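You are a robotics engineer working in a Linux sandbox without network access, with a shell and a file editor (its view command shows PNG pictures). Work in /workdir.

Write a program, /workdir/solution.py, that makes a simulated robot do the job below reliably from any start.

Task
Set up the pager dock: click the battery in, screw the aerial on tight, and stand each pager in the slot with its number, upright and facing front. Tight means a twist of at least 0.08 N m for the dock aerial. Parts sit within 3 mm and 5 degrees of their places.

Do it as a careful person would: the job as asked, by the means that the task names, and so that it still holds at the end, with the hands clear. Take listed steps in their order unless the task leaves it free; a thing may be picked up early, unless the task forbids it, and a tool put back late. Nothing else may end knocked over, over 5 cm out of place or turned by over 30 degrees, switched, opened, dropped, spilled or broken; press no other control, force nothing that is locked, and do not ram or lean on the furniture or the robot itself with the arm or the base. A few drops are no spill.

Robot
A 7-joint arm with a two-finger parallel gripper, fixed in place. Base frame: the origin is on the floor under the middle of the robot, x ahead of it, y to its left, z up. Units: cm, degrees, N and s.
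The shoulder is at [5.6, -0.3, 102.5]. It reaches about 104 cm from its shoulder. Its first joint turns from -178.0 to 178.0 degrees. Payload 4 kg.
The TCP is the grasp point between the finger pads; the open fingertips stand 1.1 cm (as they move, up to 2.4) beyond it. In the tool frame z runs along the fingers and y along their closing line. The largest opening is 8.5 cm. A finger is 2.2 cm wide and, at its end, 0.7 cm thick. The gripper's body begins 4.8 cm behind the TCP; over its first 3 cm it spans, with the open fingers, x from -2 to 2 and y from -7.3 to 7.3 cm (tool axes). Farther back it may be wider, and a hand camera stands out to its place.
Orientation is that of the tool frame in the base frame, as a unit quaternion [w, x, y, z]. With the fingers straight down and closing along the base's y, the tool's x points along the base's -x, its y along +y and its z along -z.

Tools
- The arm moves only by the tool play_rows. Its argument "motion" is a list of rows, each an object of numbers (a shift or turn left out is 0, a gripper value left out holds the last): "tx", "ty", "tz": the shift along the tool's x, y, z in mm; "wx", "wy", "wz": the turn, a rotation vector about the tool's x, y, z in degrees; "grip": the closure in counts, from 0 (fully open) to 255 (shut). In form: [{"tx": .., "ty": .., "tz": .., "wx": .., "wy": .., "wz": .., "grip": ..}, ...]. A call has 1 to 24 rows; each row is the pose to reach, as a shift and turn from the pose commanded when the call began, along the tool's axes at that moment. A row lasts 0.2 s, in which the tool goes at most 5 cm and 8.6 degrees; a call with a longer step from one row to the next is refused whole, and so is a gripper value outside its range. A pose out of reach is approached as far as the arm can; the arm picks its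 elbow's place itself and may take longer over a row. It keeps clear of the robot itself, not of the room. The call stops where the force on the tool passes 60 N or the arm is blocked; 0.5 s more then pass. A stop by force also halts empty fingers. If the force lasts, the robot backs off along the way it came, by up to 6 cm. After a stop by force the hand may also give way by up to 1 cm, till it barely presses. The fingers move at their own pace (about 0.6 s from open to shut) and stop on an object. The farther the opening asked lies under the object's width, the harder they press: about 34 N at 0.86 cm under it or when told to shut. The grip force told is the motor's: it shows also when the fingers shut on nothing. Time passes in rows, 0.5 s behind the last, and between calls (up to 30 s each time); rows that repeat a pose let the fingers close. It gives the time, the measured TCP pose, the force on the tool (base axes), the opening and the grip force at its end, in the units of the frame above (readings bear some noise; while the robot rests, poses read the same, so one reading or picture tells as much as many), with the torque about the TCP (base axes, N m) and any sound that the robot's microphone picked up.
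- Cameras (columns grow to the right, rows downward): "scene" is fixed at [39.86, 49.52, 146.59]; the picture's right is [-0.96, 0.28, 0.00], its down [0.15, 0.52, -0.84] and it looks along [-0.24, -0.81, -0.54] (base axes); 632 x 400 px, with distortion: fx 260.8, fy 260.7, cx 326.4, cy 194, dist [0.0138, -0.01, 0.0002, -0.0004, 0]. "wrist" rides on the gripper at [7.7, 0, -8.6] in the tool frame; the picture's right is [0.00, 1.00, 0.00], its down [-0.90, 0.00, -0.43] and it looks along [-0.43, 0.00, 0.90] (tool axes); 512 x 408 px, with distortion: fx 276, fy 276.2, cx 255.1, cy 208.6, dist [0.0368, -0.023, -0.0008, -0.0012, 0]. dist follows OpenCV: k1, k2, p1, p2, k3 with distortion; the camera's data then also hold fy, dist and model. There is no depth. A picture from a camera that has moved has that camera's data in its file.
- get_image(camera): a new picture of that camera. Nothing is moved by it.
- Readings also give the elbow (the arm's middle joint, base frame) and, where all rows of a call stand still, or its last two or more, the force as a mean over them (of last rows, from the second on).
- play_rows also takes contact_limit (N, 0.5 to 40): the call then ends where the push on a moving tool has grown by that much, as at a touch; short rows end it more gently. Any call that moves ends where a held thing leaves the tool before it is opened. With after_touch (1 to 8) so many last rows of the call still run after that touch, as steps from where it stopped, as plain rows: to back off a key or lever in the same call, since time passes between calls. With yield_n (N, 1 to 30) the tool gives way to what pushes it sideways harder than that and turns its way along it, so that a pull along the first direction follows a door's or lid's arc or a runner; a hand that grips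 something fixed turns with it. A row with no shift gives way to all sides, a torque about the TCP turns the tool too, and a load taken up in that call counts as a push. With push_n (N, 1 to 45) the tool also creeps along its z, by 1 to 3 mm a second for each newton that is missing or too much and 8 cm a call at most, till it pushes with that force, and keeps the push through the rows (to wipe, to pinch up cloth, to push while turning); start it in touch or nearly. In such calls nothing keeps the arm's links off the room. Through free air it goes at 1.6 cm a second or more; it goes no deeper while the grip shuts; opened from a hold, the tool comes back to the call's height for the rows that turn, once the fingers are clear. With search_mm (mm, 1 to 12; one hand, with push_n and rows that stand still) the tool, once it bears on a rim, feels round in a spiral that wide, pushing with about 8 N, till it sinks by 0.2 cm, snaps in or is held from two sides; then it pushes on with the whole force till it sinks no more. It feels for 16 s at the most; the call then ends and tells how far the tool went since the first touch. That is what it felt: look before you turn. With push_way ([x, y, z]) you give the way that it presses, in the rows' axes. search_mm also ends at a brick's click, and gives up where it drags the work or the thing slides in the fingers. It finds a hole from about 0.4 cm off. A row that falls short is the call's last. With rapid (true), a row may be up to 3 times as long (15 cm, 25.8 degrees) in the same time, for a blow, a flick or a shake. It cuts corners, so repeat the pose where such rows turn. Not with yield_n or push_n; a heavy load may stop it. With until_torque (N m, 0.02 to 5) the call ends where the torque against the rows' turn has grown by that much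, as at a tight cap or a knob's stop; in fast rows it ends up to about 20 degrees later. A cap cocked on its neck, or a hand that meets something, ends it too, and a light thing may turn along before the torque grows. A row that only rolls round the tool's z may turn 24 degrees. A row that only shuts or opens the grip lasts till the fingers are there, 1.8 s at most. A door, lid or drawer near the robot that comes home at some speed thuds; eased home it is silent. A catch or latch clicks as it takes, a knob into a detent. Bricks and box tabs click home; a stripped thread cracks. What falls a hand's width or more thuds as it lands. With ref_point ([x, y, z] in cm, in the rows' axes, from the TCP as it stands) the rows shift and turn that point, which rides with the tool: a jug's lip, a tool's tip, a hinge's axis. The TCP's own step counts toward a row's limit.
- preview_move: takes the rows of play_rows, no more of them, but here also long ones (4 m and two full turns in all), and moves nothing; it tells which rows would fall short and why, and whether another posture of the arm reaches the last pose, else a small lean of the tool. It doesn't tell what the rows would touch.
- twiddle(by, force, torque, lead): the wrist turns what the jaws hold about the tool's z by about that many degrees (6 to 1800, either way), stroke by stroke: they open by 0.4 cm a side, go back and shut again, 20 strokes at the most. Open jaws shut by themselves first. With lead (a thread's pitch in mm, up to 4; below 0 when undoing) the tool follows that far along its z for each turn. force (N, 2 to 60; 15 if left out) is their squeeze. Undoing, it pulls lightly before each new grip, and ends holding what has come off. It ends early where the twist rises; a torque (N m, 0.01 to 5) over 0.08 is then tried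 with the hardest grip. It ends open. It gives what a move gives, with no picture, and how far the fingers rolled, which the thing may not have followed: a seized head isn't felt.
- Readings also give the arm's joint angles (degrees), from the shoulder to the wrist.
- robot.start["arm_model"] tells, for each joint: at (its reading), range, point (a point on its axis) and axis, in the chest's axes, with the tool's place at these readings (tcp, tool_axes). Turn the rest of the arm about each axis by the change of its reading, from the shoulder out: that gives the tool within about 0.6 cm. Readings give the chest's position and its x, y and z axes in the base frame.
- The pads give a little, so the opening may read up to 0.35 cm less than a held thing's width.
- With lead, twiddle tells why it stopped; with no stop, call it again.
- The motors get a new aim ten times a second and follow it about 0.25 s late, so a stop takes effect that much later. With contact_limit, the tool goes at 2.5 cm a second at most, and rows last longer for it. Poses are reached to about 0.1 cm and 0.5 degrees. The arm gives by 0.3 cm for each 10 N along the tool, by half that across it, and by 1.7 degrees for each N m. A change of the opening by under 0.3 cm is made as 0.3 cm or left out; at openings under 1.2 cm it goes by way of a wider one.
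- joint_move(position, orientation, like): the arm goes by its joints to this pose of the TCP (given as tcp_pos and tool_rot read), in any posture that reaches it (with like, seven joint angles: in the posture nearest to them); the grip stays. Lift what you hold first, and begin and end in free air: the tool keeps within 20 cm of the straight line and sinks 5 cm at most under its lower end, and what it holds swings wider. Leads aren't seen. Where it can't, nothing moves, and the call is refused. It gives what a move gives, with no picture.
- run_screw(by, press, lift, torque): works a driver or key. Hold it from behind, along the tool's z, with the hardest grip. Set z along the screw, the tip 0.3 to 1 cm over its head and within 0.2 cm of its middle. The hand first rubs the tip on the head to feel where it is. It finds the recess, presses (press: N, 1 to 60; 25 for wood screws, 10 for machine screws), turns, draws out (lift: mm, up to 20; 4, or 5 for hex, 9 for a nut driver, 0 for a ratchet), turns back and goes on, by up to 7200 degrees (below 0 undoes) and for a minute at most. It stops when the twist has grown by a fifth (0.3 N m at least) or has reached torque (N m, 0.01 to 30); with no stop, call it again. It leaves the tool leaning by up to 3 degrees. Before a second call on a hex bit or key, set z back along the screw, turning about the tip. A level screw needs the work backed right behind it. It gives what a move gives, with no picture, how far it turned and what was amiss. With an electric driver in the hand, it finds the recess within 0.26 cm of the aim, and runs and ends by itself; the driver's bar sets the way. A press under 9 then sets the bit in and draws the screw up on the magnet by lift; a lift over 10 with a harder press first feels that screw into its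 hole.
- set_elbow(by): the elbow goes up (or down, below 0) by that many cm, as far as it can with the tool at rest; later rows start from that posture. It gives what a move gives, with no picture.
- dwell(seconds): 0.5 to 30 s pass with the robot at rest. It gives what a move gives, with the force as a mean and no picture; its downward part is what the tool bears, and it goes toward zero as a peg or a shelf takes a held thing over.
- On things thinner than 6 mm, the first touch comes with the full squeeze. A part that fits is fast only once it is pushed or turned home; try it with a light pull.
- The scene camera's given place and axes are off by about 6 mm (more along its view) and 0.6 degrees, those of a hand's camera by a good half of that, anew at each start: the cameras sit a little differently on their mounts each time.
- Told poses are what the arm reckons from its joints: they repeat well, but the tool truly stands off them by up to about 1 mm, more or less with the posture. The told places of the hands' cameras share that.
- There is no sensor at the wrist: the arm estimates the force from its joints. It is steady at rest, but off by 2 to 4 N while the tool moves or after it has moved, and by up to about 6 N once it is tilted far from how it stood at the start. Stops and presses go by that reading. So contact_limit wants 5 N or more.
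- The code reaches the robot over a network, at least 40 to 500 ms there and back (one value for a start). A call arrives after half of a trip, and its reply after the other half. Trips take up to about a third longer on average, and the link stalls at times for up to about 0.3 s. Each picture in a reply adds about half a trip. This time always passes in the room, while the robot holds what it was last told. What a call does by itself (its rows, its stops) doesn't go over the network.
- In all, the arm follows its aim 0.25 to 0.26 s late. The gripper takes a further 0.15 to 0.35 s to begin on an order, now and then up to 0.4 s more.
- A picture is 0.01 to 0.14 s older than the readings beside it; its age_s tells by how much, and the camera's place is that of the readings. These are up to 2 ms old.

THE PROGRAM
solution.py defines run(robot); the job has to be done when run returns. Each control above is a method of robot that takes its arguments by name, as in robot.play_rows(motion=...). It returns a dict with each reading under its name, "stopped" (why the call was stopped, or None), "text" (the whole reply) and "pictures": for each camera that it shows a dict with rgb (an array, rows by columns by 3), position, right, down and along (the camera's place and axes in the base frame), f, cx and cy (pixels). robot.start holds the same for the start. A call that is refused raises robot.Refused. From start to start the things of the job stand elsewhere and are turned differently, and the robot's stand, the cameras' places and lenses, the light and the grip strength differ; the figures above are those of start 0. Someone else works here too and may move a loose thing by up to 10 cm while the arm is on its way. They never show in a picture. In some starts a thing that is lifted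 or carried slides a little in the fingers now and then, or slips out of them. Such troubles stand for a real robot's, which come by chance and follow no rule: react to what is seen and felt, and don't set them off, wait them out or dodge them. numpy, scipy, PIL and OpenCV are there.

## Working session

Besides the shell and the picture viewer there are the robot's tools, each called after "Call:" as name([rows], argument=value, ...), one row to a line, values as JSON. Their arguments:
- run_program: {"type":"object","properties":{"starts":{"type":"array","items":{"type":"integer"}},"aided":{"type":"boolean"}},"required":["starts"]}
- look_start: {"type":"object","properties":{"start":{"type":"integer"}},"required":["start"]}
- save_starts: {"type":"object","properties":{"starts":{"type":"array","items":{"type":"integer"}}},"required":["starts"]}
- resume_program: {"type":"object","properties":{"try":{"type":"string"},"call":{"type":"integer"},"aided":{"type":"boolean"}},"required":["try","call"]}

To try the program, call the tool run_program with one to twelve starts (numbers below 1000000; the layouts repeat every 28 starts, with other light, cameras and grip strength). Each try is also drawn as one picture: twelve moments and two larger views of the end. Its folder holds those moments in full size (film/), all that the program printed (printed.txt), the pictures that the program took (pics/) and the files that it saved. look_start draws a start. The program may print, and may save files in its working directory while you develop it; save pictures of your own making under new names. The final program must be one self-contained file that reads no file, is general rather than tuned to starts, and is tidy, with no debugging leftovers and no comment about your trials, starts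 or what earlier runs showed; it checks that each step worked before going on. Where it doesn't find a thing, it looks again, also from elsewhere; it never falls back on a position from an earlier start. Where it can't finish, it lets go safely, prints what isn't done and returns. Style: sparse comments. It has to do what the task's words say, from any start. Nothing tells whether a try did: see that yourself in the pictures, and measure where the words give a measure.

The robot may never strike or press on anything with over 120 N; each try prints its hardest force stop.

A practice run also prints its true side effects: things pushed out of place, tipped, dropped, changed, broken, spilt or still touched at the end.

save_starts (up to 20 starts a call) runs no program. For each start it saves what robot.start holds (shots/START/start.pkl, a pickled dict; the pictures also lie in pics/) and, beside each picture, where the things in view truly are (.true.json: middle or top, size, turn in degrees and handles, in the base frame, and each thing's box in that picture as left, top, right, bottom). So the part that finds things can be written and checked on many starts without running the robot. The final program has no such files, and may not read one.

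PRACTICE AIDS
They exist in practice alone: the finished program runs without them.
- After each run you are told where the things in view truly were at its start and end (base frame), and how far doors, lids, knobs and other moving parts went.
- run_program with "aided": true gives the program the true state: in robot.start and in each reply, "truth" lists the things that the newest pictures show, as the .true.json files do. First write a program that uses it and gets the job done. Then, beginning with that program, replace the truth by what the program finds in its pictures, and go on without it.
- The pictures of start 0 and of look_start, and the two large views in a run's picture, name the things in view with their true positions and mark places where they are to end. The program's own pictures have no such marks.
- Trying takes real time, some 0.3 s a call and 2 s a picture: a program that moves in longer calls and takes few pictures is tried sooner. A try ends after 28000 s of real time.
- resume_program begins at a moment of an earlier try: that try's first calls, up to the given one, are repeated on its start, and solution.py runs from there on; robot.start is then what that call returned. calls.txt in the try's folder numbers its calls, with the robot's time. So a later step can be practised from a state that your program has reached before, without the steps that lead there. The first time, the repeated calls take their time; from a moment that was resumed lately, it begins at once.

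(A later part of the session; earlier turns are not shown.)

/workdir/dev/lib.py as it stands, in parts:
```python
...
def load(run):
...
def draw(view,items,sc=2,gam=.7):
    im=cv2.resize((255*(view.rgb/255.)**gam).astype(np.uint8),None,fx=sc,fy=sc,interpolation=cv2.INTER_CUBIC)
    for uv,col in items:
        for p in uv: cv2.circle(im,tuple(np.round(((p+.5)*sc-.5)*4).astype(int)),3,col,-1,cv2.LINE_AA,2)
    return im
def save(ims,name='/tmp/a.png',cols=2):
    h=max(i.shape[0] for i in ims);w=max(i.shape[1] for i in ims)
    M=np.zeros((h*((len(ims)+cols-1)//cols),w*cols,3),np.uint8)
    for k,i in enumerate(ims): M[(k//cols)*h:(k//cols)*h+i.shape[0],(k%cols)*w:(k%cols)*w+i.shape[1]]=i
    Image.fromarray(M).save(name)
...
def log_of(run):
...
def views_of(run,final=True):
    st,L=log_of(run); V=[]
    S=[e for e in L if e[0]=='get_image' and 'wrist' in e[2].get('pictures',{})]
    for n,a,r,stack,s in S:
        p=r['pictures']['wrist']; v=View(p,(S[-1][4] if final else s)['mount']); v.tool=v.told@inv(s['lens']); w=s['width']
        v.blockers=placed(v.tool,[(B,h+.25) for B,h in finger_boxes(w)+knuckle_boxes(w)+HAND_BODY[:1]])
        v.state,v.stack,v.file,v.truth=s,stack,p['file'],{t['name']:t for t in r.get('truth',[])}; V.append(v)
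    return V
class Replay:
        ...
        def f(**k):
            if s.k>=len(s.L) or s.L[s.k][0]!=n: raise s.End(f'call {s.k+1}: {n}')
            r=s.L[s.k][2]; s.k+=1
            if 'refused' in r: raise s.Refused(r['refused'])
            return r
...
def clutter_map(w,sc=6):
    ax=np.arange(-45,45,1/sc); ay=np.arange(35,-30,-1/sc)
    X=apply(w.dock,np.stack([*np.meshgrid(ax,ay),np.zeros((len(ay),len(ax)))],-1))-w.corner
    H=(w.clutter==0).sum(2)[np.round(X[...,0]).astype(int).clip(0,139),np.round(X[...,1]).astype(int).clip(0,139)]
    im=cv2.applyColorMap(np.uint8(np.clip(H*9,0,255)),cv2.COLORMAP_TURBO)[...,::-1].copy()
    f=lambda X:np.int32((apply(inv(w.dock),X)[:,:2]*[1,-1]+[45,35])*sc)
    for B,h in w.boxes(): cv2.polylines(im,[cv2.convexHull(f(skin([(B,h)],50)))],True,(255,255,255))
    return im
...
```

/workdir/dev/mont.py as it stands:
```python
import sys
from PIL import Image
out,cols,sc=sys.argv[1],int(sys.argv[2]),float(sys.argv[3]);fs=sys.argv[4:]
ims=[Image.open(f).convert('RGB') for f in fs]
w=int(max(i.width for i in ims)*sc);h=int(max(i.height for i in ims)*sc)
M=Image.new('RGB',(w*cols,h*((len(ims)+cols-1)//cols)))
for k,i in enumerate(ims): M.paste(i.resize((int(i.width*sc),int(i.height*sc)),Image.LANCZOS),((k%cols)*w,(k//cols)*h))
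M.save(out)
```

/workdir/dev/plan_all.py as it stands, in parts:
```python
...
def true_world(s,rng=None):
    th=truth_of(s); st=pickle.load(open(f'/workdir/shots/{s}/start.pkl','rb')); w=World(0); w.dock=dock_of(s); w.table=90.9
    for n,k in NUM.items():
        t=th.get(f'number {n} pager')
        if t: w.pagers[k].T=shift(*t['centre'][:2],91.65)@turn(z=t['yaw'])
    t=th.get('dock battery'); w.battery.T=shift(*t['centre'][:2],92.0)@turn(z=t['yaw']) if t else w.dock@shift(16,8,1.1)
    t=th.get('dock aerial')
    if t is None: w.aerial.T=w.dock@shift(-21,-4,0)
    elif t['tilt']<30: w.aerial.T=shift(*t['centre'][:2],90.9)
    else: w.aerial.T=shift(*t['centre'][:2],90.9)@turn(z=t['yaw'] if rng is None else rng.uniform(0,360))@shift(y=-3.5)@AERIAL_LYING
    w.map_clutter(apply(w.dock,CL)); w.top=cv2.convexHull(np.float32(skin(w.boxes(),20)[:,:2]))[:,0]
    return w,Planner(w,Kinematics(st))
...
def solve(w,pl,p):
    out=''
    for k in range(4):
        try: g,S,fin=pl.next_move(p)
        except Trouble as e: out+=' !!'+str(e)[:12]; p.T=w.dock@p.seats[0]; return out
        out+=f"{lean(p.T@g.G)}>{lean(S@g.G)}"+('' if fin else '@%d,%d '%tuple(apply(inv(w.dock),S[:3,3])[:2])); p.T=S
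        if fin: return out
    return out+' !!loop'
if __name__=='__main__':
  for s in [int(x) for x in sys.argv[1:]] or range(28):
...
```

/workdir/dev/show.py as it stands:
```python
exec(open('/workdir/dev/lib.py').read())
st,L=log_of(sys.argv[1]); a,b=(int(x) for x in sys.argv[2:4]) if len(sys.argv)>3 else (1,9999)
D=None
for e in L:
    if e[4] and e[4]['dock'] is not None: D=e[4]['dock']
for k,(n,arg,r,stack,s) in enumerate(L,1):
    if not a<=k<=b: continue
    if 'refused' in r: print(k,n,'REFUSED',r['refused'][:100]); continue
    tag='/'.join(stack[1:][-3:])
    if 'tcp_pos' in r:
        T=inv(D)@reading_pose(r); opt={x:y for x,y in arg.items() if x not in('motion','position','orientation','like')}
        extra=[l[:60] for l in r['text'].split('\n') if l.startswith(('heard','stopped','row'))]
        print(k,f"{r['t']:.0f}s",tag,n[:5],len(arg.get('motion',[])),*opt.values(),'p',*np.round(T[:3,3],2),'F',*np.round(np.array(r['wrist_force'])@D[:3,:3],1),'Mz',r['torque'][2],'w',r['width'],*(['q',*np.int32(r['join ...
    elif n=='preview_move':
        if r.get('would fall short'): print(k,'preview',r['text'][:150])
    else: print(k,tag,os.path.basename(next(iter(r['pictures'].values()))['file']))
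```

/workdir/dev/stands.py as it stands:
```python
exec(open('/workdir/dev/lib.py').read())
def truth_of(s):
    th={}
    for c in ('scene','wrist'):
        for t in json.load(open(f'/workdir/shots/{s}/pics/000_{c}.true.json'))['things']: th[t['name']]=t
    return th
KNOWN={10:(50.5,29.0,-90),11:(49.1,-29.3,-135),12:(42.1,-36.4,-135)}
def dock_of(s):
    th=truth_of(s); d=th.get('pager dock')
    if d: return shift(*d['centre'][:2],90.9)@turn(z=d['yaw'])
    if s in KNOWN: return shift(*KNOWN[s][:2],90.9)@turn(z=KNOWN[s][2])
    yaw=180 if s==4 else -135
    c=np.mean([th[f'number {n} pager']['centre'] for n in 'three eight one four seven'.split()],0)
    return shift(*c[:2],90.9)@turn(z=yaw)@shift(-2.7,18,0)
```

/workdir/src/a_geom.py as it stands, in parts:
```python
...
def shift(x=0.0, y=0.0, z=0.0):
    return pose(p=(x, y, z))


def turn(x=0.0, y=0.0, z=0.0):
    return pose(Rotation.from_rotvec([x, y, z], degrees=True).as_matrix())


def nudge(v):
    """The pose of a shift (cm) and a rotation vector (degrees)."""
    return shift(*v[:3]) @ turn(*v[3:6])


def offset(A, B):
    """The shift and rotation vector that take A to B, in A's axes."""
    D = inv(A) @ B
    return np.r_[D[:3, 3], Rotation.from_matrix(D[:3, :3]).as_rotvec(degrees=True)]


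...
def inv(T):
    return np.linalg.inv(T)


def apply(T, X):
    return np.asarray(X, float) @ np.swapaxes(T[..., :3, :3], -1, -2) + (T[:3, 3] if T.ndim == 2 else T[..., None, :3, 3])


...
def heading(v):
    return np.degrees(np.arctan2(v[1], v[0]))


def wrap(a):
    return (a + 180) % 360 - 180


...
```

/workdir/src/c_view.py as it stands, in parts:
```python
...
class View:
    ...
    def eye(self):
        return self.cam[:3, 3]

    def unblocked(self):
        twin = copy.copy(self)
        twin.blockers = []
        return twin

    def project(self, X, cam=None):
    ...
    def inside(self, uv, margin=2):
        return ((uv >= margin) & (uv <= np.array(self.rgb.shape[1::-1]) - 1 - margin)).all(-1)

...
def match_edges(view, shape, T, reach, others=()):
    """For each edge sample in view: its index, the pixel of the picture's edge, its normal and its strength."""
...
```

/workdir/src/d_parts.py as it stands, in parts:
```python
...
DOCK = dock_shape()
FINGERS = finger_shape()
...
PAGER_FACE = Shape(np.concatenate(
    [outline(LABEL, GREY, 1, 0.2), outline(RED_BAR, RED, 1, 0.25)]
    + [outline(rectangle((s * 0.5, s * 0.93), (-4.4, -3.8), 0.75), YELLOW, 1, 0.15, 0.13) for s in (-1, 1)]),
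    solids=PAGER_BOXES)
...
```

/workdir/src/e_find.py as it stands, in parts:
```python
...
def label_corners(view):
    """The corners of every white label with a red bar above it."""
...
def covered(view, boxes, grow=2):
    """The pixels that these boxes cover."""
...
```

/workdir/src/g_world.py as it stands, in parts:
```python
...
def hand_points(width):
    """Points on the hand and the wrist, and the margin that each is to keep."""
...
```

```bash
cd /workdir && cat /tmp/plan_all.txt | tail -n +5; cat > /tmp/t.py <<'EOF'
exec(open('/workdir/dev/lib.py').read())
np.set_printoptions(suppress=True,linewidth=200)
def fitb(jobs, slack, reaches, nb, kinds):
    slack = np.array(slack, float); v=np.zeros(len(slack)); bias=np.zeros(3)
    for reach in reaches:
        found = []
        for (view, shape, others, poses),kind in zip(jobs,kinds):
            T, cam = poses(v)
            index, uv, normal, strength = match_edges(view, shape, view.cam @ inv(cam) @ T, reach, others)
            found.append((view, poses, shape.edges[index, :3], uv, normal, np.clip(strength / 0.05 - 0.5, 0, 1),np.full(len(uv),kind)))
        trust = np.concatenate([f[5] for f in found]); kk=np.concatenate([f[6] for f in found])
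        def misses(v):
            return np.concatenate([((view.project(apply(poses(v)[0], X), poses(v)[1]) - uv) * normal).sum(1) for view, poses, X, uv, normal, _,_ in found])
        r = misses(v)
        J = np.stack([(misses(v + e) - r) / 0.01 for e in 0.01 * np.eye(len(v))], 1)
        J=np.c_[J,np.eye(3)[kk]]; sl=np.r_[slack,[nb]*3]; vv=np.r_[v,0,0,0]
        step = np.zeros(len(vv))
        for scale in np.geomspace(reach, max(reach / 5, 0.45), 6):
            w = trust / (1 + ((r + J @ step) / scale) ** 2) ** 2
            step = np.linalg.solve(J.T @ (J * w[:, None]) + np.diag(sl ** -2), -J.T @ (w * r) - vv / sl ** 2)
        v = v + step[:-3]; res=r+J@step
    return v, step[-3:], [round(float(np.median(np.abs(res[(kk==k)&(trust>.5)]))),2) for k in set(kk)]
for run in ('008_start0','008_start12','009_start0','015_start25'):
    V=views_of(run); sv=[v for v in V if 'survey' in v.stack]; s=[v for v in V if 'survey' not in v.stack]; s=(s[0] if s else V[-1]).state
    dock,mount=s['dock'],s['mount']; P=[T for k,T in s['parts'].items() if 'pager' in k and T is not None and T[2,2]>.99]
    print(run,len(sv),np.round(dock[:3,3],2),np.round(offset(np.eye(4),mount),2))
    for nb,lab in ((1e-4,0),(1,0),(1,1),(1,2)):
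        cam=lambda w,v:w.told@mount@nudge(v[:6])
        jobs=[(w,DOCK,(),lambda v,w=w:(dock@shift(*v[6:9])@turn(z=v[9]),cam(w,v))) for w in sv]; kinds=[0]*len(jobs)
        jobs+=[(w.unblocked(),FINGERS,(),lambda v,w=w:(w.tool,cam(w,v))) for w in sv]; kinds+=[1]*len(sv)
        sl=[.4]*6+[1,1,1,2]
        if lab:
            sl+=[1]
            for i,T in enumerate(P):
                sl+=[1,1,2]
                for w in sv:
                    if w.inside(w.project(T[:3,3])): jobs.append((w,PAGER_FACE,(),lambda v,w=w,T=T,i=i:(T@shift(*v[11+3*i:13+3*i],v[8 if lab==1 else 10])@turn(z=v[13+3*i]),cam(w,v)))); kinds.append(2)
        v,b,res=fitb(jobs,sl,(3,2,2),nb,kinds)
        print('  ',nb,lab,np.round(v[:6],2),np.round(v[6:10],2),'z',np.round(dock[2,3]+v[[8,10] if lab==2 else [8]],2),np.round(b,2),res)
EOF
python /tmp/t.py
```

```text
4 b:22>22 a:15>15 4:0>0@10,-16 25>65 8:25>65 3:25>65 7:25>65 2:0>0@-10,-16 25>65 6:0>0@-19,-16 25>65 1:25>65 5:0>0@16,-19 25>65 15s
5 b:22>22 a:15>15 4:25>65 8:25>65 3:25>65 7:25>65 2:15>15@-16,-16 25>65 6:15>15@-25,-10 25>65 1:25>65 5:0>0@16,-13 30>60 15s
008_start0 10 [ 14.06 -60.57  90.78] [ 0.21 -0.24  0.51 -0.22 -0.01  0.26]
   0.0001 0 [-0.01  0.01 -0.01  0.05  0.08  0.02] [ 0.05  0.02  0.03 -0.01] z [90.82] [-0. -0.  0.] [0.28, 0.08]
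   1 0 [-0.01  0.01 -0.07  0.05  0.08  0.01] [ 0.05  0.02  0.1  -0.01] z [90.88] [-0.1  -0.42  0.  ] [0.25, 0.07]
   1 1 [-0.02  0.01 -0.07  0.06  0.08 -0.01] [0.04 0.01 0.18 0.02] z [90.96] [-0.12 -0.45  0.03] [0.26, 0.08, 0.15]
   1 2 [-0.02  0.01 -0.07  0.05  0.08 -0.  ] [0.04 0.02 0.1  0.01] z [90.89 90.99] [-0.11 -0.41  0.04] [0.25, 0.08, 0.15]
008_start12 11 [ 42.25 -36.31  91.4 ] [-0.13 -0.45 -0.17 -0.23  0.41 -0.15]
   0.0001 0 [ 0.29  0.26  0.88  0.33 -0.07  0.01] [ 0.24 -0.03 -0.78 -0.03] z [90.63] [-0. -0.  0.] [0.34, 0.13]
   1 0 [ 0.29  0.26  0.82  0.33 -0.06  0.01] [ 0.25 -0.04 -0.69 -0.02] z [90.72] [-0.12 -0.5   0.  ] [0.31, 0.1]
   1 1 [ 0.29  0.26  0.79  0.35 -0.09 -0.02] [ 0.24 -0.05 -0.56  0.02] z [90.85] [-0.18 -0.62 -0.17] [0.3, 0.13, 0.19]
   1 2 [ 0.29  0.26  0.8   0.33 -0.1  -0.02] [ 0.23 -0.04 -0.68  0.01] z [90.73 90.89] [-0.12 -0.58 -0.16] [0.29, 0.12, 0.19]
009_start0 10 [ 14.06 -60.58  90.82] [ 0.21 -0.23  0.5  -0.18  0.01  0.29]
   0.0001 0 [-0.02  0.   -0.    0.    0.09  0.01] [0.06 0.   0.02 0.01] z [90.84] [-0. -0.  0.] [0.3, 0.08]
   1 0 [-0.02 -0.   -0.05  0.    0.09  0.  ] [ 0.06 -0.    0.07  0.01] z [90.88] [-0.11 -0.33  0.  ] [0.28, 0.08]
   1 1 [-0.02  0.   -0.07  0.02  0.09 -0.02] [ 0.05 -0.    0.16  0.04] z [90.97] [-0.13 -0.45  0.04] [0.26, 0.07, 0.16]
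   1 2 [-0.02  0.   -0.06  0.02  0.09 -0.02] [0.05 0.   0.08 0.03] z [90.9 91. ] [-0.12 -0.38  0.05] [0.28, 0.07, 0.15]
015_start25 10 [ 45.69 -32.86  90.81] [-0.09  0.   -0.18 -0.08  0.03 -0.03]
   0.0001 0 [-0.  0. -0. -0.  0. -0.] [ 0. -0. -0. -0.] z [90.81] [-0. -0.  0.] [0.31, 0.09]
   1 0 [-0.    0.   -0.01  0.01 -0.   -0.01] [-0.   -0.    0.02  0.01] z [90.83] [-0.09 -0.11  0.  ] [0.28, 0.09]
   1 1 [ 0.    0.01  0.01  0.02 -0.02 -0.02] [-0.02 -0.01  0.08  0.02] z [90.89] [-0.11  0.03  0.03] [0.3, 0.09, 0.18]
   1 2 [ 0.    0.01  0.03  0.01 -0.02 -0.02] [-0.01 -0.   -0.01  0.03] z [90.8  90.92] [-0.1   0.16  0.04] [0.28, 0.11, 0.18]
```

```bash
sleep 330; cat /tmp/plan_all.txt | tail -n +7
```

```text
6 b:12>12 a: !!found no way 4:25>65 8:25>65 3:25>65 7:25>65 2:15>15@-14,-17 30>60 6:30>60 1:0>0@4,-19 40>50 5:0>0@19,-17 40>50 16s
7 b:12>12 a: !!found no way 4:25>65 8:25>65 3:25>65 7:25>65 2:0>0@-19,-16 30>60 6:0>0@-27,-8 30>60 1:35>55 5:0>0@16,-14 35>55 32s
8 b:12>12 a:15>15 4:25>65 8:25>65 3:25>65 7:25>65 2:0>0@-16,-17 25>65 6:15>15@-19,-14 25>65 1:25>65 5:0>0@16,-14 30>60 15s
9 b:22>22 a:15>15 4:25>65 8:25>65 3:25>65 7:25>65 2:15>15@-10,-19 25>65 6:0>0@-19,-19 25>65 1:25>65 5:0>0@16,-13 30>60 15s
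10 b:0>0 a:15>15 4:25>65 8:25>65 3:25>65 7:25>65 2:15>15@-14,-18 25>65 6:0>0@-23,-15 25>65 1:25>65 5:25>65 14s
11 b:0>0 a:30>30 4:25>65 8:25>65 3:35>55 7:35>55 2:0>0@-16,-17 40>50 6:0>0@-18,-15 40>50 1:0>0@2,-20 45>45 5:0>0@14,-15 55>35 20s
12 b:12>12 a:0>0 4:30>60 8:25>65 3:35>55 7:35>55 2:15>15@-10,-15 40>50 6:0>0@-23,-11 40>50 1:0>0@2,-20 55>35 5:0>0@17,-18 55>35 19s
13 b:12>12@19,-9 12>12 a:15>15 4:25>65 8:25>65 3:25>65 7:25>65 2:15>15@-10,-18 30>60 6:0>0@-20,-20 30>60 1:0>0@0,-20 55>35 5:0>0@19,-18 40>50 20s
14 b:12>12 a: !!no room for  4:25>65 8:25>65 3:25>65 7:30>60 2:0>0@-14,-17 25>65 6:30>60 1:30>60 5:0>0@15,-14 40>50 12s
15 b:12>12 a:15>15 4:25>65 8:25>65 3:25>65 7:30>60 2:15>15@-10,-17 30>60 6:0>0@-25,-11 30>60 1:0>0@2,-17 55>35 5:0>0@12,-15 35>55 16s
16 b:12>12 a:15>15 4:25>65 8:25>65 3:25>65 7:25>65 2: !!no room for  6:30>60 1:0>0@0,-20 55>35 5:0>0@13,-16 35>55 11s
17 b:22>22 a:15>15 4: !!no room for  8:25>65 3:25>65 7:25>65 2: !!no room for  6:25>65 1:30>60 5:0>0@12,-17 30>60 7s
18 b:12>12 a:62>35@-20,-7 15>15 4:25>65 8:25>65 3:25>65 7:25>65 2:30>30@-9,-18 25>65 6:25>65 1:25>65 5:0>0@13,-16 30>60 16s
19 b:12>12 a:15>15 4:25>65 8:25>65 3:25>65 7:25>65 2:15>15@-13,-18 25>65 6:25>65 1:25>65 5:0>0@16,-12 30>60 10s
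20 b:22>22@17,-7 12>12 a:15>15 4:25>65 8:25>65 3:25>65 7:30>60 2:15>15@-14,-18 30>60 6:30>60 1:0>0@0,-20 55>35 5:0>0@17,-16 40>50 18s
21 b:22>22 a:30>30 4:25>65 8:25>65 3:25>65 7:25>65 2:0>0@-12,-18 25>65 6:25>65 1:25>65 5:0>0@16,-18 25>65 10s
22 b:22>22 a:15>15 4:25>65 8:25>65 3:25>65 7:25>65 2:0>0@-14,-18 25>65 6:15>15@-23,-15 25>65 1:25>65 5:0>0@15,-15 25>65 13s
23 b:22>22 a:30>30 4:25>65 8:25>65 3:25>65 7:25>65 2:15>15@-8,-19 25>65 6:0>0@-25,-11 25>65 1:25>65 5:0>0@10,-17 30>60 12s
24 b:12>12 a: !!found no way 4:25>65 8:25>65 3:25>65 7:25>65 2:15>15@-8,-17 30>60 6:30>60 1:0>0@2,-19 40>50 5:0>0@16,-8 40>50 18s
25 b:0>0 a:30>30 4:30>60 8:25>65 3:30>60 7:35>55 2:15>15@-16,-17 40>50 6:0>0@-22,-15 40>50 1:0>0@3,-19 55>35 5:0>0@15,-15 55>35 17s
26 b:12>12 a: !!found no way 4:25>65 8:25>65 3:25>65 7:25>65 2:0>0@-7,-19 25>65 6:0>0@-17,-17 25>65 1:25>65 5:0>0@13,-15 30>60 16s
27 b:22>22 a:15>15 4:25>65 8:25>65 3:25>65 7:25>65 2:15>15@-20,-6 25>65 6:25>65 1:25>65 5:0>0@17,-11 30>60 8s
```

```bash
cd /workdir && cat > /tmp/t.py <<'EOF'
exec(open('/workdir/dev/plan_all.py').read().split("if __name__")[0])
ims=[]
for s in (1,6,7,14,24,26,2,16,17):
    w,pl=true_world(s); im=clutter_map(w,sc=6)
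    f=lambda X:np.int32((apply(inv(w.dock),X)[...,:2]*[1,-1]+[45,35])*6)
    cv2.polylines(im,[f(np.c_[w.top,np.full(len(w.top),90.9)])],True,(255,255,0))
    for n,p in w.pagers.items():
        if p.T is not None: cv2.putText(im,str(n),tuple(map(int,f(p.T[:3,3]))),0,.5,(255,255,255))
    cv2.putText(im,f"{s} sh {np.round(apply(inv(w.dock),pl.kin.shoulder))[:2]}",(5,20),0,.6,(255,255,255)); ims.append(im)
    t=truth_of(s).get('dock aerial'); print(s,t and (t['tilt'],round(wrap(t['yaw']-heading(w.dock[:3,0]))),t['size']))
save(ims,cols=3)
EOF
python /tmp/t.py
```

```text
1 (97, -152, [2.2, 2.2, 7.0])
6 (97, -41, [2.2, 2.2, 7.0])
7 (97, -125, [2.2, 2.2, 7.0])
14 (97, -97, [2.2, 2.2, 7.0])
24 (97, -179, [2.2, 2.2, 7.0])
26 (97, 173, [2.2, 2.2, 7.0])
2 (0, 27, [2.2, 2.2, 7.0])
16 (0, -9, [2.2, 2.2, 7.0])
17 (0, 3, [2.2, 2.2, 7.0])
```

View /tmp/a.png

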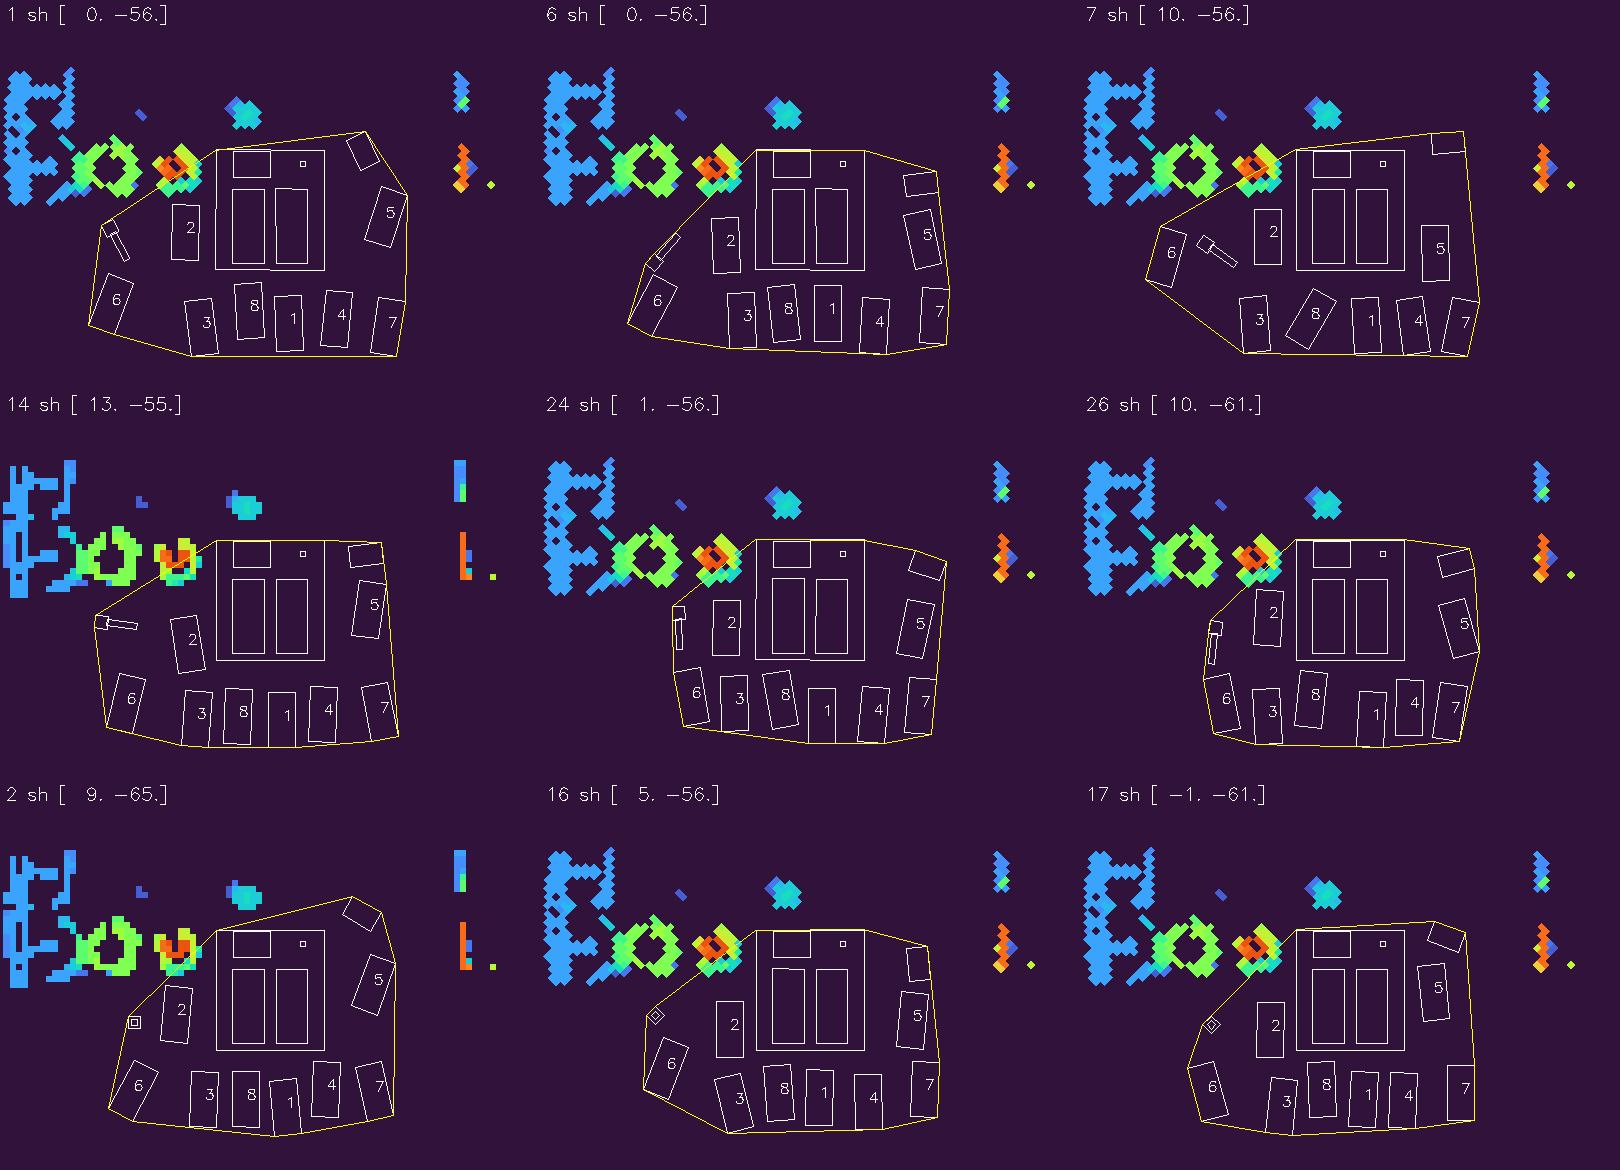

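```bash
cd /workdir && for r in 011 012 013 014; do python dev/show.py $r 1 400 2>/dev/null | grep -A3 -B1 "press" | cut -c1-190 | head -8; echo; done; python dev/show.py 015 1 400 | grep -c swing_to;  python dev/show.py 015 1 400 q | grep "swing_to\|preview" | cut -c1-200; python - <<'EOF'
exec(open('/workdir/dev/lib.py').read())
st,L=log_of('015'); print(st['arm_model']['range'])
print([ (w,len(hand_points(w)[0])) for w in (4.5,5.8)])
EOF
cd runs/015_start25/pics; python ../../../dev/mont.py /tmp/a.png 3 1 150_wrist.png 338_wrist.png 340_wrist.png
```

```text
45 65s lower/glide/<genexpr> play_ 16 6 p -2.96 7.42 5.94 F -0.6 -5.5 2.4 Mz 0.16 w 5.48 stopped in row 9: the force on the tool changed by as much a
46 68s press play_ 15 30 [0.012919377366394622, -0.005388906052071429, 0.9999020198899625] p -2.94 7.41 5.11 F -2.8 -11.5 26.6 Mz 0.06 w 5.48 heard: snap
47 70s let_go/grip play_ 1 p -2.95 7.41 5.12 F -0.2 -1.1 -0.3 Mz 0.01 w 6.8
48 73s let_go/glide/<genexpr> play_ 8 p -2.97 7.63 10.16 F 0.7 -0.1 1.3 Mz -0.07 w 6.8
49 look 059_wrist.png

3
122 preview would fall short: row 2, 3, 4 (row 2: joint 3, 5 at its end (1 is at the shoulder); short by 2.0 cm and 42.0 degrees; another posture of the arm reach
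124 204s travel/change_posture/swing_to joint 0 p -12.56 -17.54 10.5 F 1.5 -3.1 -2.6 Mz 0.14 w 5.78 q 6 36 25 75 4 101 33
171 preview would fall short: row 3, 4, 5 (row 3: joint 6, 7 at its end (1 is at the shoulder); short by 1.3 cm and 42.0 degrees; another posture of the arm reach
174 289s travel/change_posture/swing_to joint 0 p -11.08 -16.49 14.35 F 1.8 -1.8 -1.2 Mz 0.14 w 5.81 q 13 37 14 78 29 105 -135
274 preview would fall short: row 2, 3, 4, 5 (row 2: joint 6, 7 at its end (1 is at the shoulder); short by 3.2 cm and 24.0 degrees; another posture of the arm re
277 462s travel/change_posture/swing_to joint 0 p 19.24 -6.27 19.39 F 1.0 -1.4 -0.5 Mz -0.04 w 5.78 q -61 22 1 68 0 89 14
[[-175.0, 175.0], [-126.0, 126.0], [-175.0, 175.0], [2.0, 145.0], [-175.0, 175.0], [-117.0, 117.0], [-175.0, 175.0]]
[(4.5, 1452), (5.8, 1452)]
```

View /tmp/a.png

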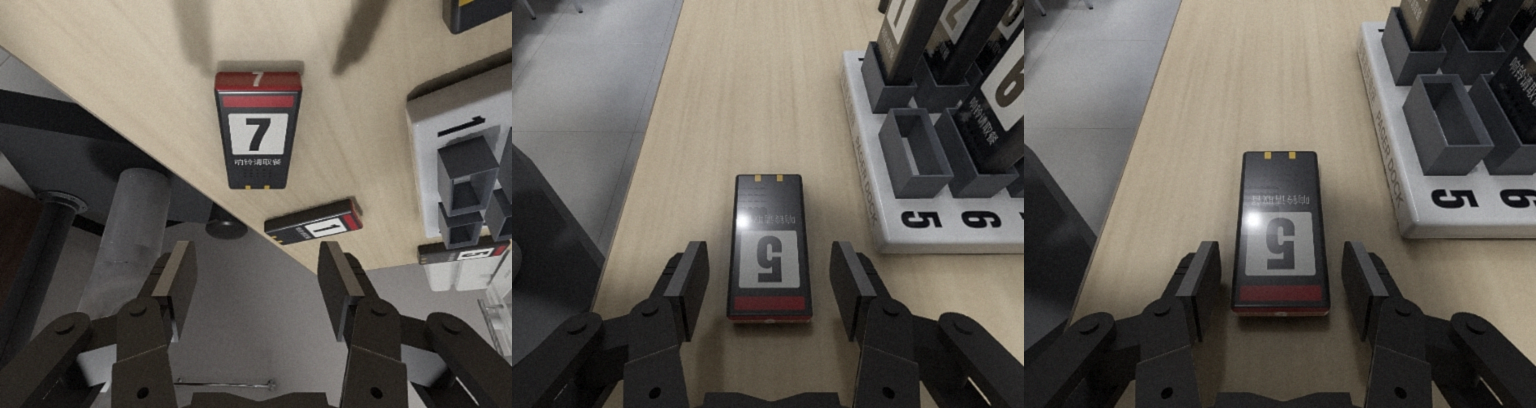

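```bash
cd /workdir && cat > /tmp/t.py <<'EOF'
exec(open('/workdir/dev/lib.py').read())
V=views_of('015'); sv=[v for v in V if 'survey' in v.stack]; ims=[]
for v in sv[2:8]:
    Q=label_corners(v); im=draw(v,[],sc=1,gam=1); im[covered(v,v.blockers,0)]//=2; im[covered(v,v.blockers,0),2]+=60
    for q in Q: cv2.polylines(im,[np.int32(q)],True,(0,255,0))
    ims.append(im)
save(ims,cols=3)
EOF
python /tmp/t.py
```

```text
(no output)
```

View /tmp/a.png

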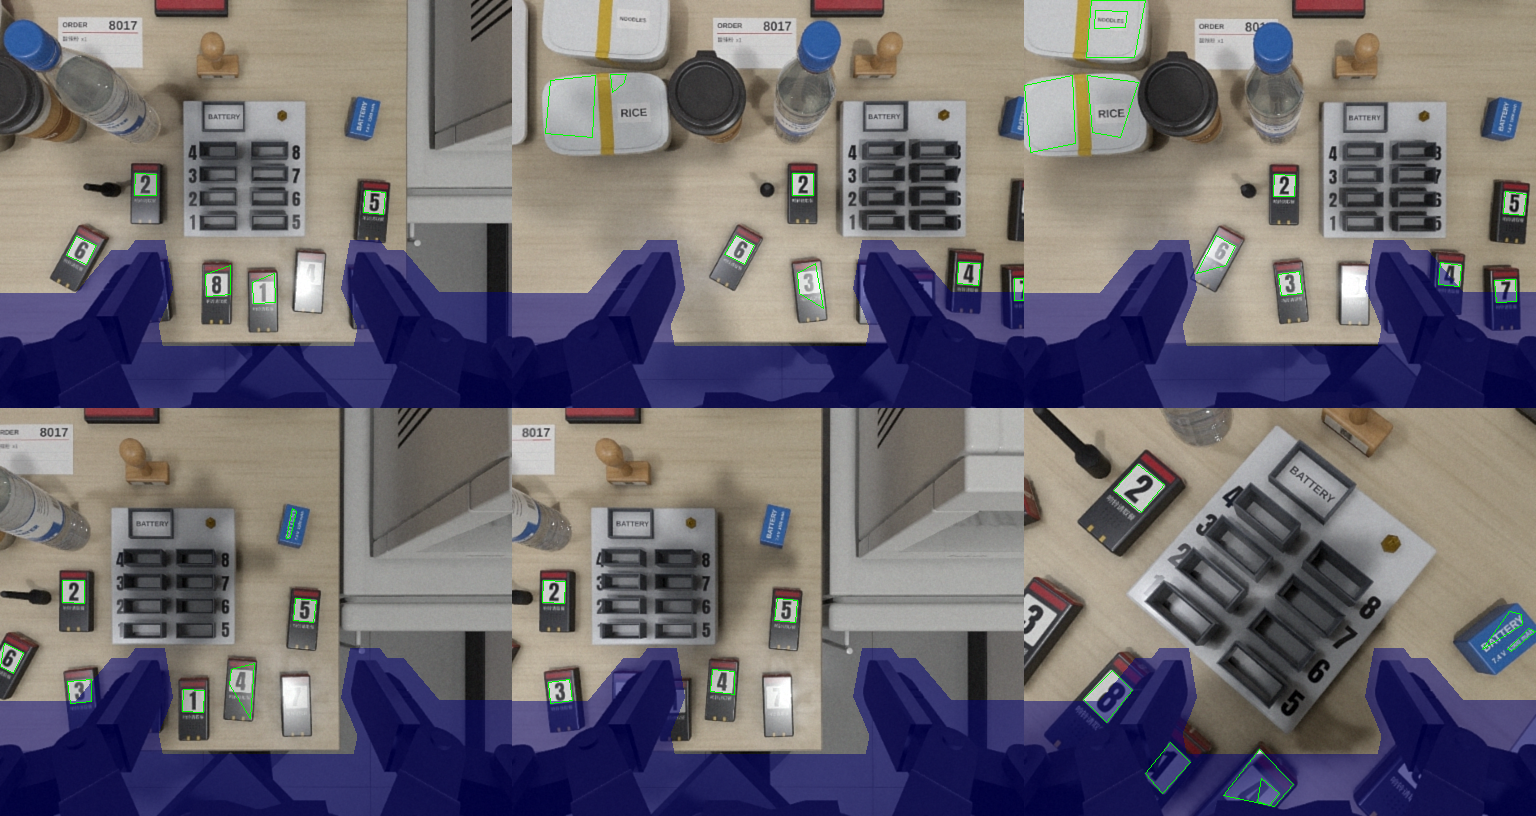

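```bash
cd /workdir && python - <<'EOF'
import glob,pickle,collections
c=collections.Counter()
for f in glob.glob('runs/*/log.pkl'):
    st,L=pickle.load(open(f,'rb'))
    for e in L:
        s=e[2].get('stopped')
        if s: c[''.join(ch for ch in s if not ch.isdigit())[:220]]+=1
        if 'refused' in e[2]: c['REF '+e[2]['refused'][:150]]+=1
for k,v in c.items(): print(v,k)
EOF
grep -rh "held thing" runs/*/printed.txt runs/*/calls.txt | head -3
```

```text
10 stopped in row : the force on the tool changed by as much as was asked; the commanded pose now lies on the row's line, as far along as the tool got
3 the twist at the wrist rose to the torque asked for
```

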